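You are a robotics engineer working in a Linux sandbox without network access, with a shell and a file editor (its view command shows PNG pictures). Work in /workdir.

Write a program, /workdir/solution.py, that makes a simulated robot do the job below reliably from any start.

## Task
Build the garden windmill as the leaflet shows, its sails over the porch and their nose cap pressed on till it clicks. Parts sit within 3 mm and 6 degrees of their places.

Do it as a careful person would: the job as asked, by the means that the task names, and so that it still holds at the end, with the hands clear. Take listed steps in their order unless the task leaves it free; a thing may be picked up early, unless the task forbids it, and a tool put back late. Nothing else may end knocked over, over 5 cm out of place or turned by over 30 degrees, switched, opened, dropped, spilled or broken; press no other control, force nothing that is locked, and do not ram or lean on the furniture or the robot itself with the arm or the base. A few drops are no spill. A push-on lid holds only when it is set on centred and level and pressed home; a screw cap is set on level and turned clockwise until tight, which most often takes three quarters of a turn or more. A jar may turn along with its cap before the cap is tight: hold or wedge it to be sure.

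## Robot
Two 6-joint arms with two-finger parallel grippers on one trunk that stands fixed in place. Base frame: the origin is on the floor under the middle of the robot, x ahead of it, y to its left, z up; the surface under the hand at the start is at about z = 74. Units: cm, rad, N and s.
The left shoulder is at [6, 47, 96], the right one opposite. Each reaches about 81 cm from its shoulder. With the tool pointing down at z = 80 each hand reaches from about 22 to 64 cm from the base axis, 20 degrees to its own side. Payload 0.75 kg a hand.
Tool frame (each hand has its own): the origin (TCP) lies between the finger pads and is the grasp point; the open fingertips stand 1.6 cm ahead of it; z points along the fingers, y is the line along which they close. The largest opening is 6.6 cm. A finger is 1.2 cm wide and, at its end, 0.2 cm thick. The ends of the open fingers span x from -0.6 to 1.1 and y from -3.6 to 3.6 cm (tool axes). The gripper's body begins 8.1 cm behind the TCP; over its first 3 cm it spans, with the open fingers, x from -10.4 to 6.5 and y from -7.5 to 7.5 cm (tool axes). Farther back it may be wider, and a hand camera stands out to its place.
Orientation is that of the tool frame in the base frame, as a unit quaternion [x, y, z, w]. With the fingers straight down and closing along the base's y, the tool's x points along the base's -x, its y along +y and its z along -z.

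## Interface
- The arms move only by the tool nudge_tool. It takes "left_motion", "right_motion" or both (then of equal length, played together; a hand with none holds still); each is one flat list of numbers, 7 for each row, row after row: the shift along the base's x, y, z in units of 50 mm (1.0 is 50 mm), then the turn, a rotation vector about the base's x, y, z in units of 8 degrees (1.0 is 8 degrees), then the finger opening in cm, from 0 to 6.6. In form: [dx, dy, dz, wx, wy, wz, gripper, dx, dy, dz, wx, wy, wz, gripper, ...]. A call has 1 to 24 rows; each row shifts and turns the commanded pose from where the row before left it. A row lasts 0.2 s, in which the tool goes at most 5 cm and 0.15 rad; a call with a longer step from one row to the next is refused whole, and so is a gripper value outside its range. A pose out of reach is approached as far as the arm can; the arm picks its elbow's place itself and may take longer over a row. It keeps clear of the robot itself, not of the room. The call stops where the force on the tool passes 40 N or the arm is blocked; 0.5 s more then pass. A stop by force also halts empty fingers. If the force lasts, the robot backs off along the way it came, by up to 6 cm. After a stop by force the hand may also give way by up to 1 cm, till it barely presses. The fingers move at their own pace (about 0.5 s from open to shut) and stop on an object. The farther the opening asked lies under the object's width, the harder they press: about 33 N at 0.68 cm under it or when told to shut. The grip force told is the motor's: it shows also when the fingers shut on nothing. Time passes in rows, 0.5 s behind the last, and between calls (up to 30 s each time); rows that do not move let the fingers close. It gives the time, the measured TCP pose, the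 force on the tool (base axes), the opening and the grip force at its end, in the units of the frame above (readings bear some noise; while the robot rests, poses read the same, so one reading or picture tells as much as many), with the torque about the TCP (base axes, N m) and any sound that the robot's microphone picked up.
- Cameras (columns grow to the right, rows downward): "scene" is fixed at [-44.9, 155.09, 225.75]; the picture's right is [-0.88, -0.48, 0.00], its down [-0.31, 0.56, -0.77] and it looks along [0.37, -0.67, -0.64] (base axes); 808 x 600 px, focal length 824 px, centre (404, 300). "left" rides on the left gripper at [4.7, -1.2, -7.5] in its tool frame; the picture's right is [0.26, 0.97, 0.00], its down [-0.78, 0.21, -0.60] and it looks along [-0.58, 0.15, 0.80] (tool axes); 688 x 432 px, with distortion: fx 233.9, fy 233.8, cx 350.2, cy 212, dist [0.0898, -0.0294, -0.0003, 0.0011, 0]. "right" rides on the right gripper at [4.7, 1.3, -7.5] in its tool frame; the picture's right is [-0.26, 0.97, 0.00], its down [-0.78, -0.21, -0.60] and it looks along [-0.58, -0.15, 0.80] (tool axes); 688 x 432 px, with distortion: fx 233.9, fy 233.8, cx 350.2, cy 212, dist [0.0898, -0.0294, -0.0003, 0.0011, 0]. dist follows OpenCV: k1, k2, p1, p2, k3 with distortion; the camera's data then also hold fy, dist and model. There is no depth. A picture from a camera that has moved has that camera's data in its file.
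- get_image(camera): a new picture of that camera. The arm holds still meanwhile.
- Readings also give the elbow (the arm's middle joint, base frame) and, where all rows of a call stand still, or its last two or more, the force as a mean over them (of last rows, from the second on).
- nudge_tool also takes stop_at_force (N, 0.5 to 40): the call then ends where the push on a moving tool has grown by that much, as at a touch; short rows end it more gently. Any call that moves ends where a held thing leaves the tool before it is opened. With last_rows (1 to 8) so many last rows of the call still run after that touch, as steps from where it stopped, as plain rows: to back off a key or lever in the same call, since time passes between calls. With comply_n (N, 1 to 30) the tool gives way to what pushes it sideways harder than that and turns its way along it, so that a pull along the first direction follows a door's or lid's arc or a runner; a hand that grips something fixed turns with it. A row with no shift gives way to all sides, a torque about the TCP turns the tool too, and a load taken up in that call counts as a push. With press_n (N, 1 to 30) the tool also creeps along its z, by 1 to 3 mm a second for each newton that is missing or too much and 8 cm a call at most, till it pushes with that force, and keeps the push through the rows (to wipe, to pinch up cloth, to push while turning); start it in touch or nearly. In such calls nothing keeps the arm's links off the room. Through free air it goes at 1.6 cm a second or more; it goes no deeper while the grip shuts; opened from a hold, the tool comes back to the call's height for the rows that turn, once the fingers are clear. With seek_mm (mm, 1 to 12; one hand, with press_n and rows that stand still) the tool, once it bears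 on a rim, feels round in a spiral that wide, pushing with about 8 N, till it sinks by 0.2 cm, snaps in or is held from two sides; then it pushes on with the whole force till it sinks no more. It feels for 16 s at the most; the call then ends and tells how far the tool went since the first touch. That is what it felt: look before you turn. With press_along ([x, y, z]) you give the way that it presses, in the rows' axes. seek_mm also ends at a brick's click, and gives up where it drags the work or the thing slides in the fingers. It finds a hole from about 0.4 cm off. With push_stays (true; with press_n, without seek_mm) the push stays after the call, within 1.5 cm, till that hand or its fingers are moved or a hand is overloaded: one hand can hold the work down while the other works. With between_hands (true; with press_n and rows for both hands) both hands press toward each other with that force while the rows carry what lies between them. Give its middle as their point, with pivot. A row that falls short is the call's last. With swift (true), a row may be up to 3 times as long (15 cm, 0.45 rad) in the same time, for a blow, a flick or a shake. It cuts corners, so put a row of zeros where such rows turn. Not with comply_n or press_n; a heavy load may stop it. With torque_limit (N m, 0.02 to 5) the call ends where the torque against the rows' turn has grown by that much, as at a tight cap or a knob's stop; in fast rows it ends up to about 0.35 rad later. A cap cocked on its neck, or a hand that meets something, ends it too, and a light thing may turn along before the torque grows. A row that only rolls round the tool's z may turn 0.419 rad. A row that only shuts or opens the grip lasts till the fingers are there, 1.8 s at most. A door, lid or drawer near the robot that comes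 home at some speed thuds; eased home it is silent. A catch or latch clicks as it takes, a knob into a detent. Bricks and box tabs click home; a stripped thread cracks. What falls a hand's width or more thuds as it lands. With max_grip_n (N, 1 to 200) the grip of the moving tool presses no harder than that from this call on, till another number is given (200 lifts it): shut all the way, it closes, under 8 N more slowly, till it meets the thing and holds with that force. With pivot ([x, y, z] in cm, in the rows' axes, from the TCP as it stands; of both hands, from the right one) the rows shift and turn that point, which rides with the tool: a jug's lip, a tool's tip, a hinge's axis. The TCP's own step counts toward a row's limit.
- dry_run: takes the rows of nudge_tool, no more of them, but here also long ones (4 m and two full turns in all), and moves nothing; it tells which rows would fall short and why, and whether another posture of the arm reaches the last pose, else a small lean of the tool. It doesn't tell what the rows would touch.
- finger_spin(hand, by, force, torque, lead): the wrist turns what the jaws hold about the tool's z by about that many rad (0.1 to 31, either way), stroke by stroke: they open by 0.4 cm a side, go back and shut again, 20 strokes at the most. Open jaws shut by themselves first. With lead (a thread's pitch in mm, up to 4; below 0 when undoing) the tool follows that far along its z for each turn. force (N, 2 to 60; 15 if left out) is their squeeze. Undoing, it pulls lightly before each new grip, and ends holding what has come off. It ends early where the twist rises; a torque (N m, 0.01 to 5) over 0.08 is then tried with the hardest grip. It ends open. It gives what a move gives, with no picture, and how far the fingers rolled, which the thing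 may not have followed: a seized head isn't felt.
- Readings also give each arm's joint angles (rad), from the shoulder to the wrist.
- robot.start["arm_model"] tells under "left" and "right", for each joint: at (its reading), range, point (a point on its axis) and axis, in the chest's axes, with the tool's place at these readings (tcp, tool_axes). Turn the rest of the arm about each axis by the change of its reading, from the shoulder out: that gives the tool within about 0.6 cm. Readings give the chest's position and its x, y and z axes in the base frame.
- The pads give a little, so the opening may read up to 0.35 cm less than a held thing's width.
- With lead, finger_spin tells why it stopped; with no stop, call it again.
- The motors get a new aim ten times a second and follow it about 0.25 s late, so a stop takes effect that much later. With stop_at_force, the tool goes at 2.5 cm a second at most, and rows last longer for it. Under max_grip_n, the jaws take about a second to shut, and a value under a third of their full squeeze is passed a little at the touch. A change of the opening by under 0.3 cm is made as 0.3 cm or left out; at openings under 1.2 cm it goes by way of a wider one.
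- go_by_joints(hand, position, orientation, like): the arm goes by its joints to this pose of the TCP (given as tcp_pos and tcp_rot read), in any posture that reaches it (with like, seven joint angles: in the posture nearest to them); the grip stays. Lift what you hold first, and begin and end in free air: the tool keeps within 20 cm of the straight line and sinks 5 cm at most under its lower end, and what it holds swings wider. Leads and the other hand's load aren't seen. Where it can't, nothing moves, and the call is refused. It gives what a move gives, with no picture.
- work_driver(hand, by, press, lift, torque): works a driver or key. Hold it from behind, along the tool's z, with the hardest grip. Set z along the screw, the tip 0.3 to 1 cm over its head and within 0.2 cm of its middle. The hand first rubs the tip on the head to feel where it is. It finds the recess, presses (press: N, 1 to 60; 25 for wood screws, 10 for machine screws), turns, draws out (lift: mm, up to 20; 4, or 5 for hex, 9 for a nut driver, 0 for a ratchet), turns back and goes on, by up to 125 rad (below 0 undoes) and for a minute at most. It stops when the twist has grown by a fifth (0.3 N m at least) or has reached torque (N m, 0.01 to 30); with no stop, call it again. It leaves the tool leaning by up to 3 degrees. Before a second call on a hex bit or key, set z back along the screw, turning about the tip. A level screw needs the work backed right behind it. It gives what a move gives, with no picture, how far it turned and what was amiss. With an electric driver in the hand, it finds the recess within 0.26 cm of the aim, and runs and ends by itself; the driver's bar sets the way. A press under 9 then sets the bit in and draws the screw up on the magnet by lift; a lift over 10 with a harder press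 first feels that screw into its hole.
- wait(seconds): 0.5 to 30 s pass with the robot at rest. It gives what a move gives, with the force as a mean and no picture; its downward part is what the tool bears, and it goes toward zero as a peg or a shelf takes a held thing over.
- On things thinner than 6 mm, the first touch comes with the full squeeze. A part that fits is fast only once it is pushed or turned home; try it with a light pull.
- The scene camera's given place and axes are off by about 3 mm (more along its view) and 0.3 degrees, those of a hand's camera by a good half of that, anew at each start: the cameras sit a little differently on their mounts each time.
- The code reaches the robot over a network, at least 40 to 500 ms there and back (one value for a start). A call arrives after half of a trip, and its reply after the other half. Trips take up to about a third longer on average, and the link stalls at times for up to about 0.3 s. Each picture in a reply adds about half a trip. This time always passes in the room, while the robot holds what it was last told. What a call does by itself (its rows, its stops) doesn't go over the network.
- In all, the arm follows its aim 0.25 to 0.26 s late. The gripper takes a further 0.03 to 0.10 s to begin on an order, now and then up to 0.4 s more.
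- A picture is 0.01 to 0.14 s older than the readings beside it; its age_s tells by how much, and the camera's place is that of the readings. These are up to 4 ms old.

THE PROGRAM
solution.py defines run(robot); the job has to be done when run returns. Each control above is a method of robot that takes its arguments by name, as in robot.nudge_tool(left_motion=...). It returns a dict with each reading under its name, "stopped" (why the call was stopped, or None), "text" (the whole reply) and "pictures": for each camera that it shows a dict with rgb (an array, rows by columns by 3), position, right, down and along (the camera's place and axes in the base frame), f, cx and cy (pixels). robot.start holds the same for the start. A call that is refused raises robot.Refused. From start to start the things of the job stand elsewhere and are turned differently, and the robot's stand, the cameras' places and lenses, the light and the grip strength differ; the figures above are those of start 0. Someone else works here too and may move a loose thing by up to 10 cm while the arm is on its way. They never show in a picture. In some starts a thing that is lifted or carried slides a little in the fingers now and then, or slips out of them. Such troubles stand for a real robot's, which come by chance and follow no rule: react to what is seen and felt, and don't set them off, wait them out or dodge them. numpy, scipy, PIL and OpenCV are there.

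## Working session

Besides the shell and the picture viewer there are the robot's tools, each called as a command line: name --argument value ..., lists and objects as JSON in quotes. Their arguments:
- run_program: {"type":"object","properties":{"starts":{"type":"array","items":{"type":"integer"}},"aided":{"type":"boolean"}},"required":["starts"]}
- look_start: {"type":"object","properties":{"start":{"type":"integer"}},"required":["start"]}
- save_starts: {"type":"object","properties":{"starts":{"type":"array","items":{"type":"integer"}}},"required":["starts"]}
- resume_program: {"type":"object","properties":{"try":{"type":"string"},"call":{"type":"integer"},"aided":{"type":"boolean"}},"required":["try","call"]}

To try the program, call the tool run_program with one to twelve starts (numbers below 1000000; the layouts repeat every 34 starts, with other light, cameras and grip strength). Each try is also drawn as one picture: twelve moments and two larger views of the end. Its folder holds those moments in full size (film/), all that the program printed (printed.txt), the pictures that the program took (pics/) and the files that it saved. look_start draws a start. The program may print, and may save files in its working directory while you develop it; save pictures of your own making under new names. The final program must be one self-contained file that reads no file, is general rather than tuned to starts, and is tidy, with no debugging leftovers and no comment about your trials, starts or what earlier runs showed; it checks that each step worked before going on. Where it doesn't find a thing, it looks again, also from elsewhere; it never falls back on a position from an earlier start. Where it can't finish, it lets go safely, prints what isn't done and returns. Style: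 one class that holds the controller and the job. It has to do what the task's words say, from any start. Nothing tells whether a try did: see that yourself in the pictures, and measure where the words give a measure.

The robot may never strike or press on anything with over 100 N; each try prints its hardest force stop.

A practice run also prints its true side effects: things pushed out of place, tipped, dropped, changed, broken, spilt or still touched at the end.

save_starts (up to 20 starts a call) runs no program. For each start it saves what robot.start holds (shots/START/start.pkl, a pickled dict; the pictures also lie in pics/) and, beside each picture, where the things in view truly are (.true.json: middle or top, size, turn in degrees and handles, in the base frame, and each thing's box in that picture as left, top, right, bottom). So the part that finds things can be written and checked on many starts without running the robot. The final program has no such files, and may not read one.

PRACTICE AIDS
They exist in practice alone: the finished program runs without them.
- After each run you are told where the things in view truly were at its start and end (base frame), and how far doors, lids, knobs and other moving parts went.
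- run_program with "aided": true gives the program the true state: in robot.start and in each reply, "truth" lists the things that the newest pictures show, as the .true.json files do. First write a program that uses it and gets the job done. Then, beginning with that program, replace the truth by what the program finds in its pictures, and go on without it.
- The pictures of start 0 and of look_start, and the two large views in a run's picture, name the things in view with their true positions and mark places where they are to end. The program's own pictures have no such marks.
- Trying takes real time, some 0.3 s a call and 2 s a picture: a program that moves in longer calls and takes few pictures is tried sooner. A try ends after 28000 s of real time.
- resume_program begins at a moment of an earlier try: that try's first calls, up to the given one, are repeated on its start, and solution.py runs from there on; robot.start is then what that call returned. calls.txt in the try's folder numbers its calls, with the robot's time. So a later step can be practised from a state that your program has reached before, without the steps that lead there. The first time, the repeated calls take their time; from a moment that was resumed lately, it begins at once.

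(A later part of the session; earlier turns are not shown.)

View /workdir/tmp/a.png

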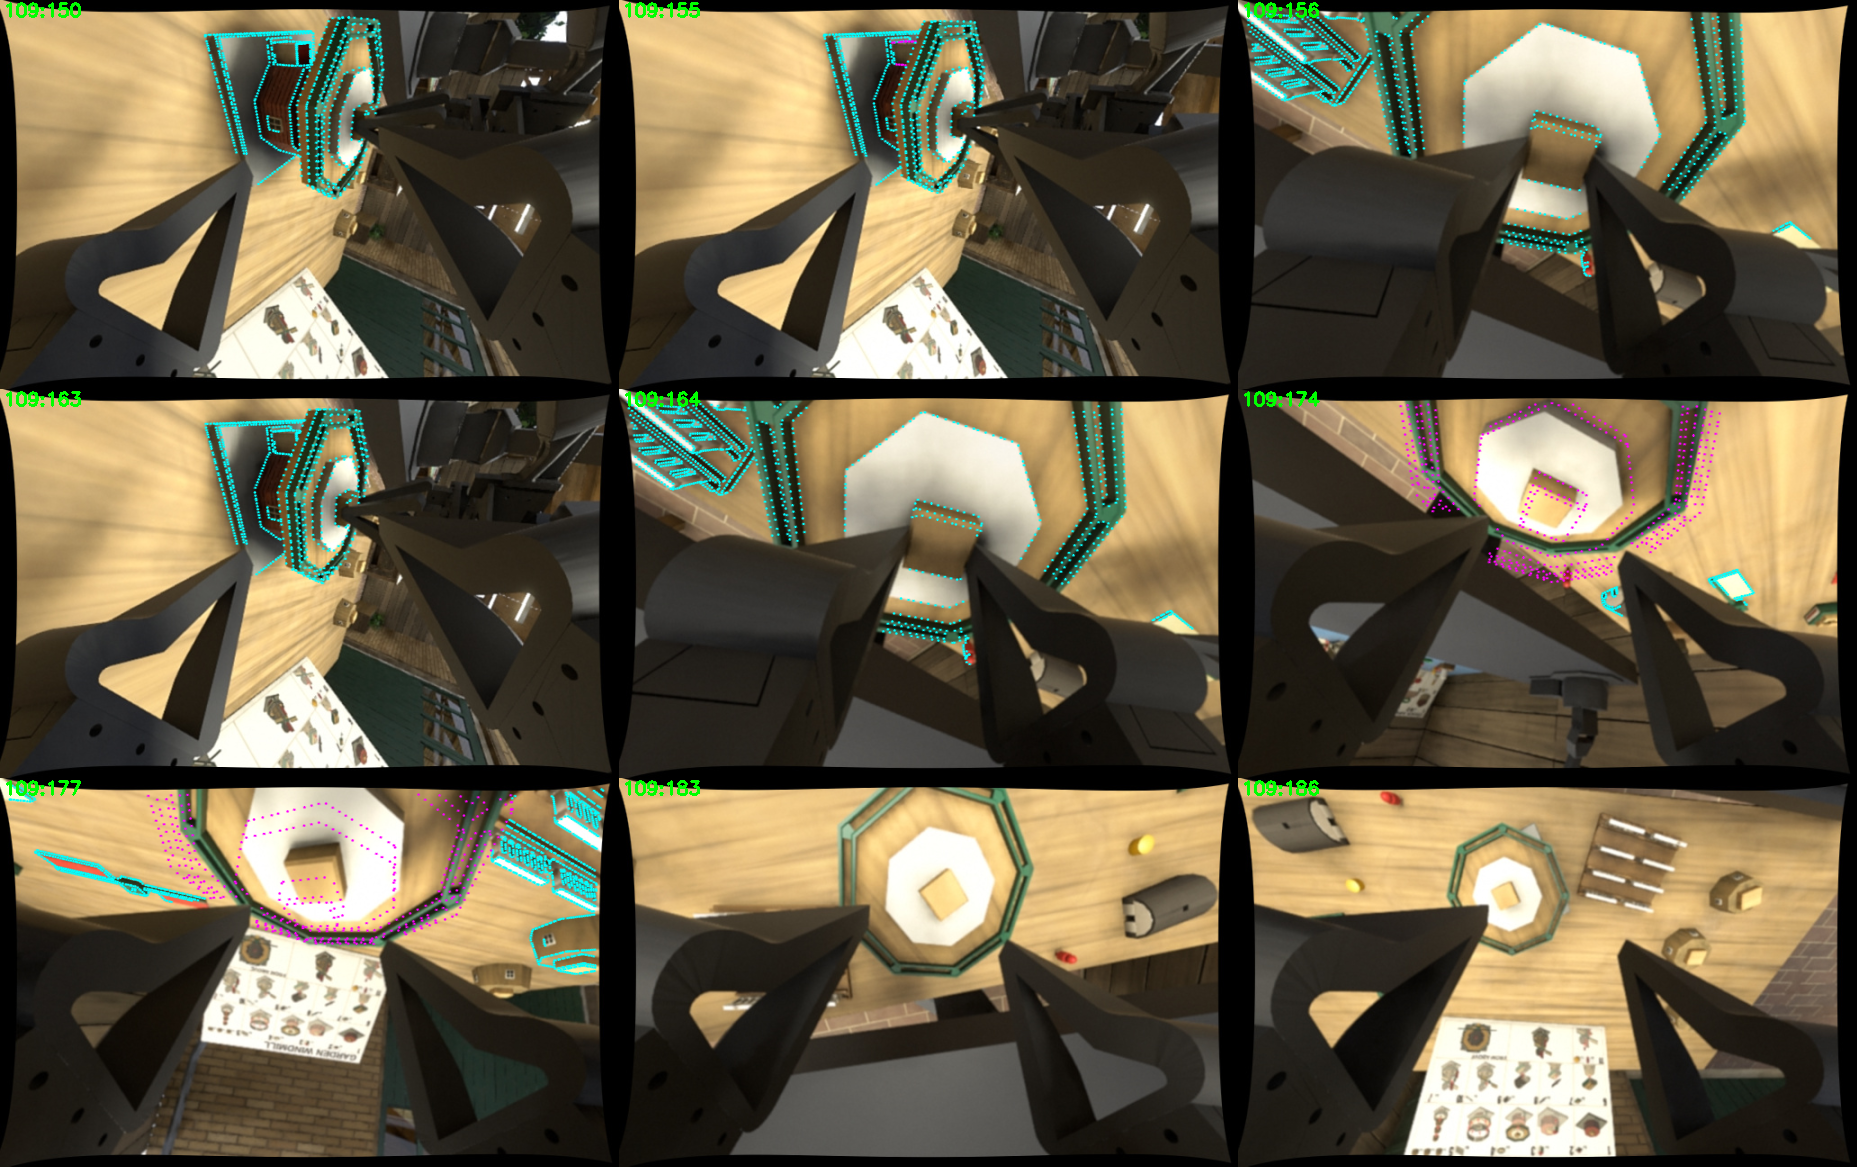

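```bash
cd /workdir && wc -l src/* && sed -n 1,330p src/h_job.py
```

```text
   117 src/a_geom.py
   226 src/b_models.py
   154 src/c_arm.py
   396 src/d_vision.py
   453 src/e_belief.py
   107 src/f_motion.py
   282 src/g_plan.py
   554 src/h_job.py
  2289 total

    # ------------------------------------------------------------ finding parts

    def survey(self):
        """Pictures of the whole table from both hands; after the first time, from other places."""
        views = []
        for x, y, heading, pitch in OUTLOOKS + self.random.uniform((-5, 0, -25, -8), (0, 4, 25, 0)) * bool(self.parts or self.failures):
            for hand, side in zip(HANDS, (1, -1)):
                tools = upright(x, side * y, np.array([106, 115]), side * heading * DEG) @ spin(Y, np.pi - pitch * DEG)
                postures = solve_joints(inv(SHOULDERS[hand]) @ tools)
                usable = (joint_room(postures) > 0) & (self.clearance(hand, postures, hand_balls(WIDEST), self.obstacles()) > 2)
                if usable.any():
                    self.travel(hand, postures[usable.argmax()])
                    views.append(self.snap(hand))
        return views

    def take_stock(self):
        views = self.survey()
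        self.anchor_cameras(views)
        for name in SEARCH_ORDER:
            found = self.discover(views, name, self.on_table)
            if name != "leaflet" and (not found or found.merit < SURE):
                self.unsure.append(name)
        self.learn_from(views, [name for name in self.parts if name != "leaflet"])
        for name in self.parts.keys() & LOOKALIKES:
            self.face_right_way(views, name)
        self.unsure = [name for name in self.unsure if name not in self.parts or not self.search_near(name)]

    def search_near(self, name):
        """Looks for a part afresh round the place where it should be."""
        last = np.r_[place_of(self.pose_of(name))[:2], TABLE]
        return self.discover(list(self.look_around(last)), name, lambda points: self.on_table(points) & (length(points - last) < 25))

    def nearer_hand(self, point):
        """The hand nearer to a point, after the other one has made room."""
        hand = HANDS[int(point[Y] < 0)]
        self.park(OTHER[hand])
        return hand

    def look_around(self, point, axis=UP, distance=28):
        """Pictures of a place, taken as nearly as may be along an axis, each with the camera turned another way."""
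        hand = self.nearer_hand(point)
        postures = self.viewpoints(hand, point, distance)
        cameras = self.camera(hand, postures)
        sights = unit(place_of(cameras) - point)
        merits = np.abs(sights @ axis) * (sights[:, Z] > 0.4)
        for _ in range(min(3, len(postures))):
            best = merits.argmax()
            self.travel(hand, postures[best])
            yield self.snap(hand)
            merits = np.minimum(merits, 0.6 * length(cameras[:, :3, X] - cameras[best, :3, X]))

    def make_out_front(self, name):
        """Looks at the ends of a nearly symmetric part till it is clear which way it faces."""
        pose, views = self.pose_of(name), []
        for view in self.look_around(apply(pose, [MODELS[name].middle])[0], pose[:3, Y], 15 + MODELS[name].radius):
            views.append(view)
            self.observe(view, name, upset=self.upset_of(name)[name])
            self.face_right_way(views, name)
            if not self.reversible[name]:
                return
        self.reversible[name] = False

    def review(self, name):
        """Looks at a part from several sides; gives whether it is still there, and notes if it has risen from its seat."""
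        point, eyes, score = apply(self.pose_of(name), [MODELS[name].middle])[0], [], 0
        hand, loose = self.nearer_hand(point), name in FITTINGS + ["deck"] and self.mounted(name)
        while len(eyes) < 3 and abs(score) < 2 and (posture := self.vantage(hand, point, [name], eyes)) is not None:
            self.travel(hand, posture)
            view = self.look(hand, **self.upset_of(name), **({name: (JOLT, np.eye(4))} if loose else {}))
            eyes.append(place_of(view.pose))
            score += 1 if name in view.found else -1
        self.trace("review", name, score)
        if loose and score > 0 and not self.sits(name, SEATS[name]):
            self.parts[name].seat = None
        self.reviewed = name if score > 0 else None
        return score > 0

    def find(self, name):
        """Looks for a part where it should be, then round that place, then all over the table."""
        if name in self.parts:
            if self.review(name):
                return
            base = self.chain(name)[-1]
            name = base if base != name and not self.review(base) else name
            self.unsure += [other for other in self.pile(name)[1:] if not self.parts[other].seat]
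            if self.search_near(name):
                return
        if not self.discover(self.survey(), name, self.on_table):
            raise RuntimeError(f"the {name} is nowhere to be seen")

    # ------------------------------------------------------------ handling parts

    def holds(self, hand):
        return self.arms[hand].load and self.arms[hand].width > 0.2

    def check_load(self, hand, **upsets):
        """Sees how the part lies in the fingers now, also through the other hand's camera if that stands by.

        Gives the parts that were seen well. A hand's own camera sees a flat part edge on, which tells little.
        """
        arm, seen = self.arms[hand], set()
        if not self.holds(hand):
            raise RuntimeError(f"the {arm.load} has left the hand")
        self.loosen(arm.load, (0.01, 0.003, 0.01, 0.003 / arm.grip.width, 0.005, 0.001), inv(self.hold(hand)) @ PAD)
        for eye in (OTHER[hand], hand):
            if eye == hand and arm.grip.width < 0.6:
                seen |= set(self.look(eye, **upsets).found) - {arm.load}
            elif not self.arms[eye].parked:
                seen |= set(self.look(eye, **upsets, **{arm.load: (SLIP, inv(self.hold(hand)) @ PAD)}).found)
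        return seen

    def base_tips(self, hand, seat):
        """Looks at the held part and its seat; gives whether the base has tipped, or may have."""
        hinged = {} if seat.hinge is None else {seat.on: (TIP, seat.hinge)}
        seen = self.check_load(hand, **hinged)
        return any(base not in seen or length(self.off_seat(base, SEATS[base])[3:5]) > 0.04 for base in hinged)

    def reach_for(self, name, hand, grip):
        """Brings the open jaws round a part, looking at it on the way."""
        arm, upsets, miss = self.arms[hand], self.upset_of(name), np.zeros(3)
        self.travel(hand, self.posture(hand, drawn_back(self.pose_of(name) @ grip.pose, UP, STAND_OFF)))
        for base, (spread, axes) in upsets.items():
            self.loosen(base, np.multiply(spread, 0.1), axes)
        if not {self.reviewed, *self.look(hand, **upsets).found} & set(self.chain(name)):
            raise RuntimeError(f"the {name} is not where it was")
        arm.grip, self.reviewed = grip, None
        self.set_jaws(hand, grip.opening)
        self.glide(hand, drawn_back(self.pose_of(name) @ grip.pose, UP, 1.0))
        for allowed in (0.3, 0.5):
            self.edge_to(hand, self.posture(hand, shifted(self.pose_of(name) @ grip.pose, np.clip(0.6 * miss, -0.4, 0.4))))
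            self.look(hand)
            self.trace("at grip", untwist(inv(self.pose_of(name) @ grip.pose @ PAD) @ self.tool(hand) @ PAD))
            miss = place_of((self.pose_of(name) @ grip.pose - self.tool(hand)) @ PAD)
            if length(miss) < allowed:
                return
        raise RuntimeError(f"the jaws did not get round the {name}")

    def relax(self, hand):
        """Takes the strain off an arm where it stands."""
        self.arms[hand].push[:] = 0
        self.set_aim(hand, self.aims(hand, self.arms[hand].joints, 0))

    def shut(self, name, hand):
        """Shuts the jaws and checks by their opening that they have met the part."""
        arm = self.arms[hand]
        self.set_jaws(hand, 0)
        if not -0.35 < arm.width - arm.grip.width < 0.2 + 3 * abs(arm.grip.skew):
            raise RuntimeError(f"the jaws missed the {name}")

    def take(self, name, hand, grip):
        """Grips a part, which the jaws centre and square up between them."""
        arm, part = self.arms[hand], self.parts[name]
        self.reach_for(name, hand, grip)
        arm.origin = spot_at(part.pose)
        if part.seat:
            arm.origin = changed(part.seat, pose=inv(self.pose_of(part.on)) @ part.pose)
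        self.shut(name, hand)
        base = part.on
        self.pass_to(name, hand)
        if base in FIXTURES + SAILS:
            self.loosen(base, (0.1, 0.1, 0.005, 0.001, 0.001, 0.015))
        if grip.skew:
            part.pose = part.pose @ spin(Z, grip.skew - np.copysign(cocking(grip, arm.width), grip.skew))
            self.loosen(name, JOLT)
            return self.check_load(hand)
        pad = grip.pose @ PAD
        self.loosen(name, (0.03, 0.2, 0.03, 0.05, 0.01, 0.05), pad)
        motion = np.zeros((6, len(self.doubt)))
        motion[:, self.slots[name]] = adjoint(inv(pad))
        motion[:, self.slots[hand, "mount"]] = adjoint(inv(part.pose @ pad))
        self.pin(motion, untwist(inv(PAD) @ self.hold(hand) @ pad), (9, 0.04, 9, 0.005 + 0.03 / grip.width, 9, 0.008))

    def over_seat(self, hand, seat, offset):
        """The tool's pose that holds its part so far off a seat, in the axes of its entry."""
        return shifted(self.seat_pose(seat), self.entry(seat)[:3, :3] @ offset) @ inv(self.hold(hand))

    def watch(self, hand, seat):
        """Brings the other hand's camera to a new place from which it sees the held part meet its seat."""
        name, eye = self.arms[hand].load, OTHER[hand]
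        posture = self.vantage(eye, place_of(self.entry(seat)), [name, seat.on or name],
                               [] if self.arms[eye].parked else [place_of(self.camera(eye))],
                               place_of(self.seat_pose(seat) - self.pose_of(name)))
        if posture is not None:
            self.travel(eye, posture)
            seen = self.check_load(hand)
            if seat.on and not seen & set(self.pile(self.chain(seat.on)[-1])):
                self.unsure.append(seat.on)
                raise RuntimeError(f"the {seat.on} is not where it was")

    def hover(self, hand, seat, spot, trim):
        """Holds the part still at a spot off the seat, and learns by how much the aim has to be trimmed for that.

        Gives whether the base has stayed at rest.
        """
        name = self.arms[hand].load
        for _ in range(4):
            if spot[Z] > seat.rim:
                self.poise(hand, self.over_seat(hand, seat, spot + trim), 0.5 * self.entry(seat)[:3, Z])
            else:
                self.edge_to(hand, self.posture(hand, self.over_seat(hand, seat, spot + trim)))
            trim -= 0.5 * np.clip(self.off_seat(name, seat)[:3] - spot, -0.3, 0.3) * (spot[Z] > seat.rim)
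            if self.base_tips(hand, seat):
                self.trace("tips", self.off_seat(name, seat))
                return False
            off = self.off_seat(name, seat)
            self.trace("hover", spot, off, trim)
            if (np.abs(off - np.r_[spot, 0, 0, 0]) < np.add(seat.play, (0.03, 0.03, 0.13, 0.02, 0.02, 0.01))).all():
                break
        return True

    def lower(self, hand, seat, spot, trim):
        """Feels toward the seat in short steps, which press only lightly, till the part stops or its base gives way."""
        name, start, stalls, gives = self.arms[hand].load, self.entry(seat), 0, False
        off = self.off_seat(name, seat)
        while stalls < 2 and off[Z] > seat.short + 0.04 and not gives:
            aside = spot[:2] + np.clip(off[:2] - spot[:2], -0.25, 0.25) * (off[Z] < min(seat.rim, 1.2) - 0.25)
            depth = max(off[Z] - (0.25 if seat.yields else 0.35), seat.short - 0.1) - 0.15 * stalls
            self.edge_to(hand, self.posture(hand, self.over_seat(hand, seat, np.r_[aside, depth] + trim)))
            if seat.yields and self.off_seat(name, seat)[Z] < seat.rim - 0.1:
                self.allow_lean(seat)
                gives = self.base_tips(hand, seat) or place_of(inv(start) @ self.entry(seat))[Z] < -0.25
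            before, off = off, self.off_seat(name, seat)
            stalls = stalls + 1 if before[Z] - off[Z] < 0.1 else 0
            self.trace("lower", off, place_of(inv(start) @ self.entry(seat)))
        if not seat.yields:
            self.check_load(hand)

    def hold_serves(self, hand, seat):
        """Whether the hand can take its part into a seat as it lies in the fingers now."""
        arm = self.arms[hand]
        posture = self.joints_for(hand, self.over_seat(hand, seat, np.zeros(3))[None])
        return joint_room(posture) > -0.08 and self.clearance(hand, posture, hand_balls(arm.width), self.obstacles([arm.load]), True) > -0.3

    def insert(self, hand, seat):
        """Offers the held part to its seat, each time where the opening most likely is, till it is in."""
        name, trim = self.arms[hand].load, np.zeros(3)
        height = min(self.off_seat(name, seat)[Z] + 0.3, seat.rim + 0.25)
        guesses = self.random.normal(size=(500, 2)) * self.random.choice([0.05, 0.1, 0.16], (500, 1))
        guesses[0] = 0
        weights = np.ones(len(guesses))
        for attempt in range(14):
            if seat.on and attempt in (2, 6, 10):
                if height > seat.rim:
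                    self.glide(hand, self.over_seat(hand, seat, np.r_[0.25 * seat.start[:2], seat.rim + 1]))
                self.watch(hand, seat)
            if self.arms[hand].origin and not self.hold_serves(hand, seat):
                raise RuntimeError(f"the {name} has slid too far in the fingers")
            spot = np.r_[guesses[(fits_in(guesses[:, None] - guesses, 0.03) @ weights).argmax() * (attempt > 2)], height]
            clear = self.hover(hand, seat, spot, trim)
            if clear:
                self.lower(hand, seat, spot, trim)
            off = self.off_seat(name, seat)
            if off[Z] < seat.enough:
                return
            weights *= 1 - 0.8 * fits_in(guesses - off[:2], 0.02)
            height = min(off[Z] + 0.4, seat.rim + (0.25 if clear else 1))
            self.settle()
            self.edge_to(hand, self.posture(hand, self.over_seat(hand, seat, np.r_[off[:2], height] + trim)), True)
        self.unsure.append(seat.on or name)
        raise RuntimeError(f"the {name} does not go in")

    def squeeze(self, hand, give):
        """Pushes the hands toward each other along the shaft, ever harder, till the nose clicks or they have closed in by `give`."""
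        other, along = OTHER[hand], -self.entry(SEATS["nose"])[:3, Z]
        homes, trims = {side: self.tool(side) for side in HANDS}, dict.fromkeys(HANDS, 0)
        force, felt, rise = 0.0, 0.0, 2.0
        for turn in range(60):
            gone = {side: place_of(self.tool(side) - homes[side]) for side in HANDS}
            sunk = (gone[hand] - gone[other]) @ along
            self.trace("press", force, sunk, gone[hand] @ self.pose_of("roof")[:3, :3], gone[other] @ self.pose_of("roof")[:3, :3], felt)
            if self.snapped or turn > 35 or felt > 34 or sunk > give:
                rise = -6.0
            if rise < 0 and force == 0:
                break
            steady = max(length(gone[other]), length(gone[hand] - sunk * along)) < 0.3
            force, aims = max(0.0, force + rise * (steady or rise < 0)), {}
            for side, sign in ((hand, 1), (other, -1)):
                self.arms[side].push[:3] = sign * force * along
                due = self.posture(side, shifted(homes[side], along * sunk * (sign > 0)))
                miss = due - self.arms[side].joints
                trims[side] += 0.5 * (miss - np.clip(miss, -0.002, 0.002))
                aims[side] = [self.aims(side, due, 0) + trims[side]]
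            reply = self.drive(**aims)
            felt = max(length(reply[f"{side}_wrist_force"]) for side in HANDS)

    def point_at_nose(self, hand):
        """Leaves the nose on its pin and brings the shut fingertips up to its dome."""
        arm, seat = self.arms[hand], SEATS["nose"]
        grip, out = arm.grip, self.entry(seat)[:3, Z]
        self.let_go(hand, out)
        self.seat("nose", changed(seat, pose=seat.pose @ move(z=0.15), play=(0.05, 0.05, 0.1, 0.04, 0.04, 0.02)))
        self.allow_lean(seat)
        self.look(hand)
        arm.grip = grip
        self.set_jaws(hand, 0)
        tool = self.tool(hand)
        tips = tool @ PAD @ move(np.clip(-3 * out @ tool[:3, X], -0.45, 0.45), 0, 0.3)
        tool = shifted(tool, place_of(self.pose_of("nose") @ move(z=MODELS["nose"].high[Z]) - tips))
        self.glide(hand, shifted(tool, 0.7 * out))
        self.edge_to(hand, self.posture(hand, tool))
        self.trace("dome", untwist(inv(tool) @ self.tool(hand)), self.off_seat("nose", seat))

    def press_home(self, hand):
        """Presses the nose on till it clicks, while the other hand holds the cap against it.

        If it slides in the jaws before it clicks, the fingertips push it the rest of the way.
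        """
        other, plan = OTHER[hand], self.backing(self.pose_of("roof"), self.obstacles())[HANDS.index(hand)]
        if not plan:
            raise RuntimeError("no hand can hold the cap")
        self.reach_for("roof", other, plan.grip)
        self.shut("roof", other)
        self.squeeze(hand, 0.5)
        if not self.snapped:
            self.point_at_nose(hand)
            self.squeeze(hand, 1.0)
        self.let_go(other, UP)

    def let_go(self, hand, out):
        """Opens the jaws and draws them back, as nearly by this direction as the arm's reach allows."""
        arm = self.arms[hand]
        if arm.load:
            self.pass_to(arm.load, None)
        self.relax(hand)
        self.set_jaws(hand, arm.grip.opening)
        arm.grip, tool = None, self.tool(hand)
        ends = np.array([drawn_back(tool, way, share * STAND_OFF) for share in (1, 0.5) for way in (out, UP)])
        self.glide(hand, ends[np.argmax(joint_room(self.joints_for(hand, ends)) > -0.1)])
        self.open_wide(hand)
```

```bash
cd /workdir && sed -n 330,760p src/h_job.py
```

```text
        self.open_wide(hand)

    def confirm(self, hand, name, seat):
        """Sees whether a part that has been let go sits in its seat."""
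        self.settle()
        self.enter(name, self.seat_pose(seat), np.add(seat.play, (0.07, 0.07, 0.12, 0.02, 0.02, 0.02)), seat.on, seat.lead)
        seen = [other for eye in (hand, OTHER[hand]) if not self.arms[eye].parked
                for other in self.look(eye, **{name: (JOLT, seat.lead)} if eye == hand else {}).found]
        self.trace("left", name, name in seen, self.off_seat(name, seat))
        if seat.hinge is not None and seat.on not in seen:
            self.unsure.insert(0, seat.on)
        if not (name in seen and self.sits(name, seat) or self.review(name) and self.sits(name, seat)):
            raise RuntimeError(f"the {name} does not sit right")
        self.parts[name].seat = seat if seat.on else None

    def sits(self, name, seat):
        off = self.off_seat(name, seat)
        if seat is SEATS["nose"]:
            return self.snapped
        return not seat.on or length(off[:3] * (0.5, 0.5, 1)) < 0.25 and length(off[3:5 if name == "finial" else 6]) < 5 * DEG

    def deliver(self, hand, seat):
        """Takes the held part into a seat and leaves it there."""
        name = self.arms[hand].load
        if not self.entered(name, seat):
            out = self.entry(SEATS[name])[:3, Z] if self.entered(name, SEATS[name]) else UP
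            self.glide(hand, shifted(self.tool(hand), LIFT * out), 0.7)
            self.park(OTHER[hand])
            self.check_load(hand)
            self.trace("held", self.arms[hand].width, untwist(inv(PAD) @ self.hold(hand) @ self.arms[hand].grip.pose @ PAD))
            self.travel(hand, self.posture(hand, self.over_seat(hand, seat, seat.start)), 2.5)
            if not {name, seat.on or name} <= self.check_load(hand) or seat.on == "shaft":
                self.watch(hand, seat)
            self.glide(hand, self.over_seat(hand, seat, np.r_[0.25 * seat.start[:2], seat.rim + 1]))
        self.insert(hand, seat)
        self.arms[hand].origin = None
        if seat is SEATS["nose"] and not self.snapped:
            self.press_home(hand)
        self.let_go(hand, self.entry(seat)[:3, Z])
        self.confirm(hand, name, seat)

    def carry(self, name, stations):
        """Takes a part on the first leg of a way through these stations; gives whether there is such a way."""
        for skew in np.array([0] if stations[0].seats[0].on else [0, 12, -12, 22, -22, 32, -32]) * DEG:
            plan = self.choose(self.source(name, skew), *stations)
            if plan:
                grip, seat = plan.grip, stations[0].seats[plan.end]
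                self.trace("plan", name, "to", seat.on, "skew", skew, plan.hand, plan.cost, grip.width, grip.pose[Z, X])
                if skew:
                    grip = Bag(pose=spin(Z, skew) @ grip.pose, width=grip.width, skew=skew, opening=WIDEST)
                self.park(OTHER[plan.hand])
                if not self.entered(name, seat):
                    self.relabel(name, MODELS[name].likes[plan.start])
                self.unsure.append(name)
                self.take(name, plan.hand, grip)
                self.deliver(plan.hand, seat)
                self.unsure.remove(name)
                return True
        return False

    def set_aside(self, name, keep_off=()):
        """Takes a part, and first what lies on it, to a place where it is out of the way."""
        for top in self.pile(name)[::-1]:
            if not self.carry(top, [self.free_spots(top, keep_off)]):
                raise RuntimeError(f"no hand can take the {top} away")

    def advance(self, name):
        """Takes a part to its seat or, where no grip allows that, to a place from which one does."""
        for top in self.pile(name)[1:]:
            if not self.parts[top].seat:
                self.set_aside(top)
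        goal = self.goal(name, [SEATS[name]])
        for side, plan in enumerate(self.backing(self.pose_of("roof"), self.obstacles()) if name == "nose" else ()):
            goal.table[side] += plan.cost if plan else np.inf
        if not any(self.carry(name, [self.free_spots(name) for _ in range(relays)] + [goal]) for relays in range(3)):
            raise RuntimeError(f"no hand can take the {name} to its place")

    def slide_foot(self, there):
        """Drags the foot by its peg toward a stance, as far as one grip allows. It is too heavy to lift."""
        way = drag_way(stance_of(self.pose_of("foot")), there)
        station = self.station("foot", standing(way))
        while True:
            counts = np.isfinite(station.table).cumprod(1).sum(1)
            costs = np.where(np.isfinite(station.table), station.table, 0).max(1) - counts
            side, number = divmod(costs.argmin(), costs.shape[1])
            if counts[side, number] < 2:
                raise RuntimeError("no hand can slide the foot")
            if all(self.has_room(station, side, k, number) for k in range(counts[side, number])):
                break
        hand, grip = HANDS[side], station.thing.grips[number]
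        self.park(OTHER[hand])
        self.unsure.append("foot")
        self.reach_for("foot", hand, grip)
        self.shut("foot", hand)
        self.trace("slide", way[0], there, counts[side, number], hand, grip.pose[Z, X])
        for step, tool in zip(np.diff(way, axis=0), station.tools[1:counts[side, number], number]):
            self.arms[hand].push[[0, 1, 5]] = DRAG * unit(step * SCRAPE) * SCRAPE
            held = inv(self.tool(hand)) @ self.pose_of("foot")
            self.glide(hand, tool, 1.2)
            self.relax(hand)
            self.enter("foot", standing(stance_of(self.tool(hand) @ held)), np.multiply(NUDGE, 0.4))
            if "foot" not in self.look(hand, **self.upset_of("foot")).found:
                raise RuntimeError("the foot has not followed the hand")
            slip = untwist(inv(self.pose_of("foot") @ grip.pose @ PAD) @ self.tool(hand) @ PAD)
            self.trace("slid", step, step[:2] @ tool[:2, :2], stance_of(self.pose_of("foot")), slip, self.arms[hand].width)
            if length(slip * (1, 1, 1, 3, 3, 3)) > 0.65:
                break
        self.let_go(hand, UP)
        self.unsure.remove("foot")

    def true_up(self):
        """Moves the cap back over the foot's middle, from where the pushing has left it in the play of the joints."""
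        plan = min(filter(None, self.backing(self.pose_of("roof"), self.obstacles())), key=lambda plan: plan.cost, default=None)
        if not plan:
            return
        hand, eye = plan.hand, OTHER[plan.hand]
        self.park(eye)
        self.reach_for("roof", hand, plan.grip)
        self.shut("roof", hand)
        posture = self.vantage(eye, place_of(self.pose_of("small")), ["foot", "floor", "red"])
        if posture is not None:
            self.travel(eye, posture)
        for _ in range(4):
            self.settle()
            seen = {name for side in HANDS for name in self.look(side).found}
            foot = self.pose_of("foot")
            cap, hub = inv(foot) @ self.pose_of("floor"), place_of(inv(self.pose_of("floor")) @ self.pose_of("red"))
            lean = upright(*place_of(cap)[:2], 0, yaw_of(cap) + np.clip(-hub[X] / hub[Y], -0.7 * DEG, 0.7 * DEG))
            self.trace("lean", place_of(cap), hub, yaw_of(cap) / DEG)
            if length(apply(lean, [0 * hub, hub]) - [0 * hub, hub]).max() < 0.1 or not seen & {"floor", *SAILS}:
                break
            self.edge_to(hand, self.posture(hand, foot @ inv(foot @ lean) @ self.tool(hand)), True)
        self.let_go(hand, UP)

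    def place_foot(self):
        """Slides the foot to where the hands can reach all seats, after clearing its way."""
        for slack in (1.2, 1.2, 0.6, 0.3):
            site = self.site()
            self.trace("site", stance_of(self.pose_of("foot")), site.legs, site.blockers, site.cost)
            if not site.legs:
                break
            for name in sorted(site.blockers, key=lambda name: len(self.pile(name))):
                self.set_aside(name, site.way[::3])
            for leg in np.repeat(site.legs, 10, axis=0):
                if length(stance_change(stance_of(self.pose_of("foot")), leg) * SCRAPE) > slack:
                    self.slide_foot(leg)
        self.sited = True

    # ------------------------------------------------------------ the whole job

    def free_hands(self):
        """Puts back what the hands hold and takes them away from whatever they touch."""
        for hand, arm in sorted(self.arms.items(), key=lambda item: bool(item[1].load)):
            if self.holds(hand) and arm.origin:
                origin, arm.origin = arm.origin, None
                self.deliver(hand, origin)
            elif arm.grip:
                self.let_go(hand, -self.tool(hand)[:3, Z])

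    def inspect(self):
        """Looks the mill over from both sides, and marks each loose fitting that isn't seen for a closer look."""
        point, seen = place_of(self.pose_of("deck")), set()
        for hand in HANDS:
            self.park(OTHER[hand])
            posture = self.vantage(hand, point, [name for name in FITTINGS if name not in seen])
            if posture is not None:
                self.travel(hand, posture)
                seen.update(self.look(hand).found)
        self.trace("unseen", set(STEPS) - seen)
        self.unsure += [name for name in FITTINGS if name not in seen]

    def steps_left(self):
        """What is still to be mounted, in the leaflet's order; of the railings, the farthest from the rack come first."""
        left = [name for name in STEPS if not self.mounted(name)]
        if left and left[0] in RAILINGS:
            rack = place_of(self.pose_of("rack"))
            left.sort(key=lambda name: -length(place_of(self.seat_pose(SEATS[name])) - rack) if name in RAILINGS else 0)
        return left

    def build(self):
        """Works through the steps; after trouble it frees the hands, finds the parts again and goes on."""
        step, checks = "survey", []
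        while self.failures.count(step) < PATIENCE:
            try:
                self.free_hands()
                if self.table is None:
                    self.take_stock()
                elif self.unsure:
                    self.find(self.unsure[0])
                    self.unsure.pop(0)
                elif any(self.reversible.values()):
                    self.make_out_front(max(self.reversible, key=self.reversible.get))
                elif not self.sited:
                    step = "foot"
                    self.place_foot()
                elif self.snapped and not self.mounted("nose"):
                    self.seat("nose", SEATS["nose"])
                elif self.steps_left():
                    step, checks = self.steps_left()[0], [self.true_up, self.inspect]
                    self.advance(step)
                elif checks:
                    checks.pop(0)()
                else:
                    break
            except Exception as trouble:
                print(f"Trouble with the {step}: {trouble}.")
                self.failures.append(step)
        self.leave()

    def leave(self):
        """Lets go, takes the hands clear and tells how far the job has got."""
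        for _ in range(3):
            try:
                self.free_hands()
                for hand in HANDS:
                    self.park(hand)
                break
            except Exception as trouble:
                print(f"Trouble in taking the hands clear: {trouble}.")
        left = self.steps_left()
        print(f"Not done: {', '.join(left)}." if left else "The windmill is built and its nose cap has clicked.")


def run(robot):
    Windmill(robot).build()
```

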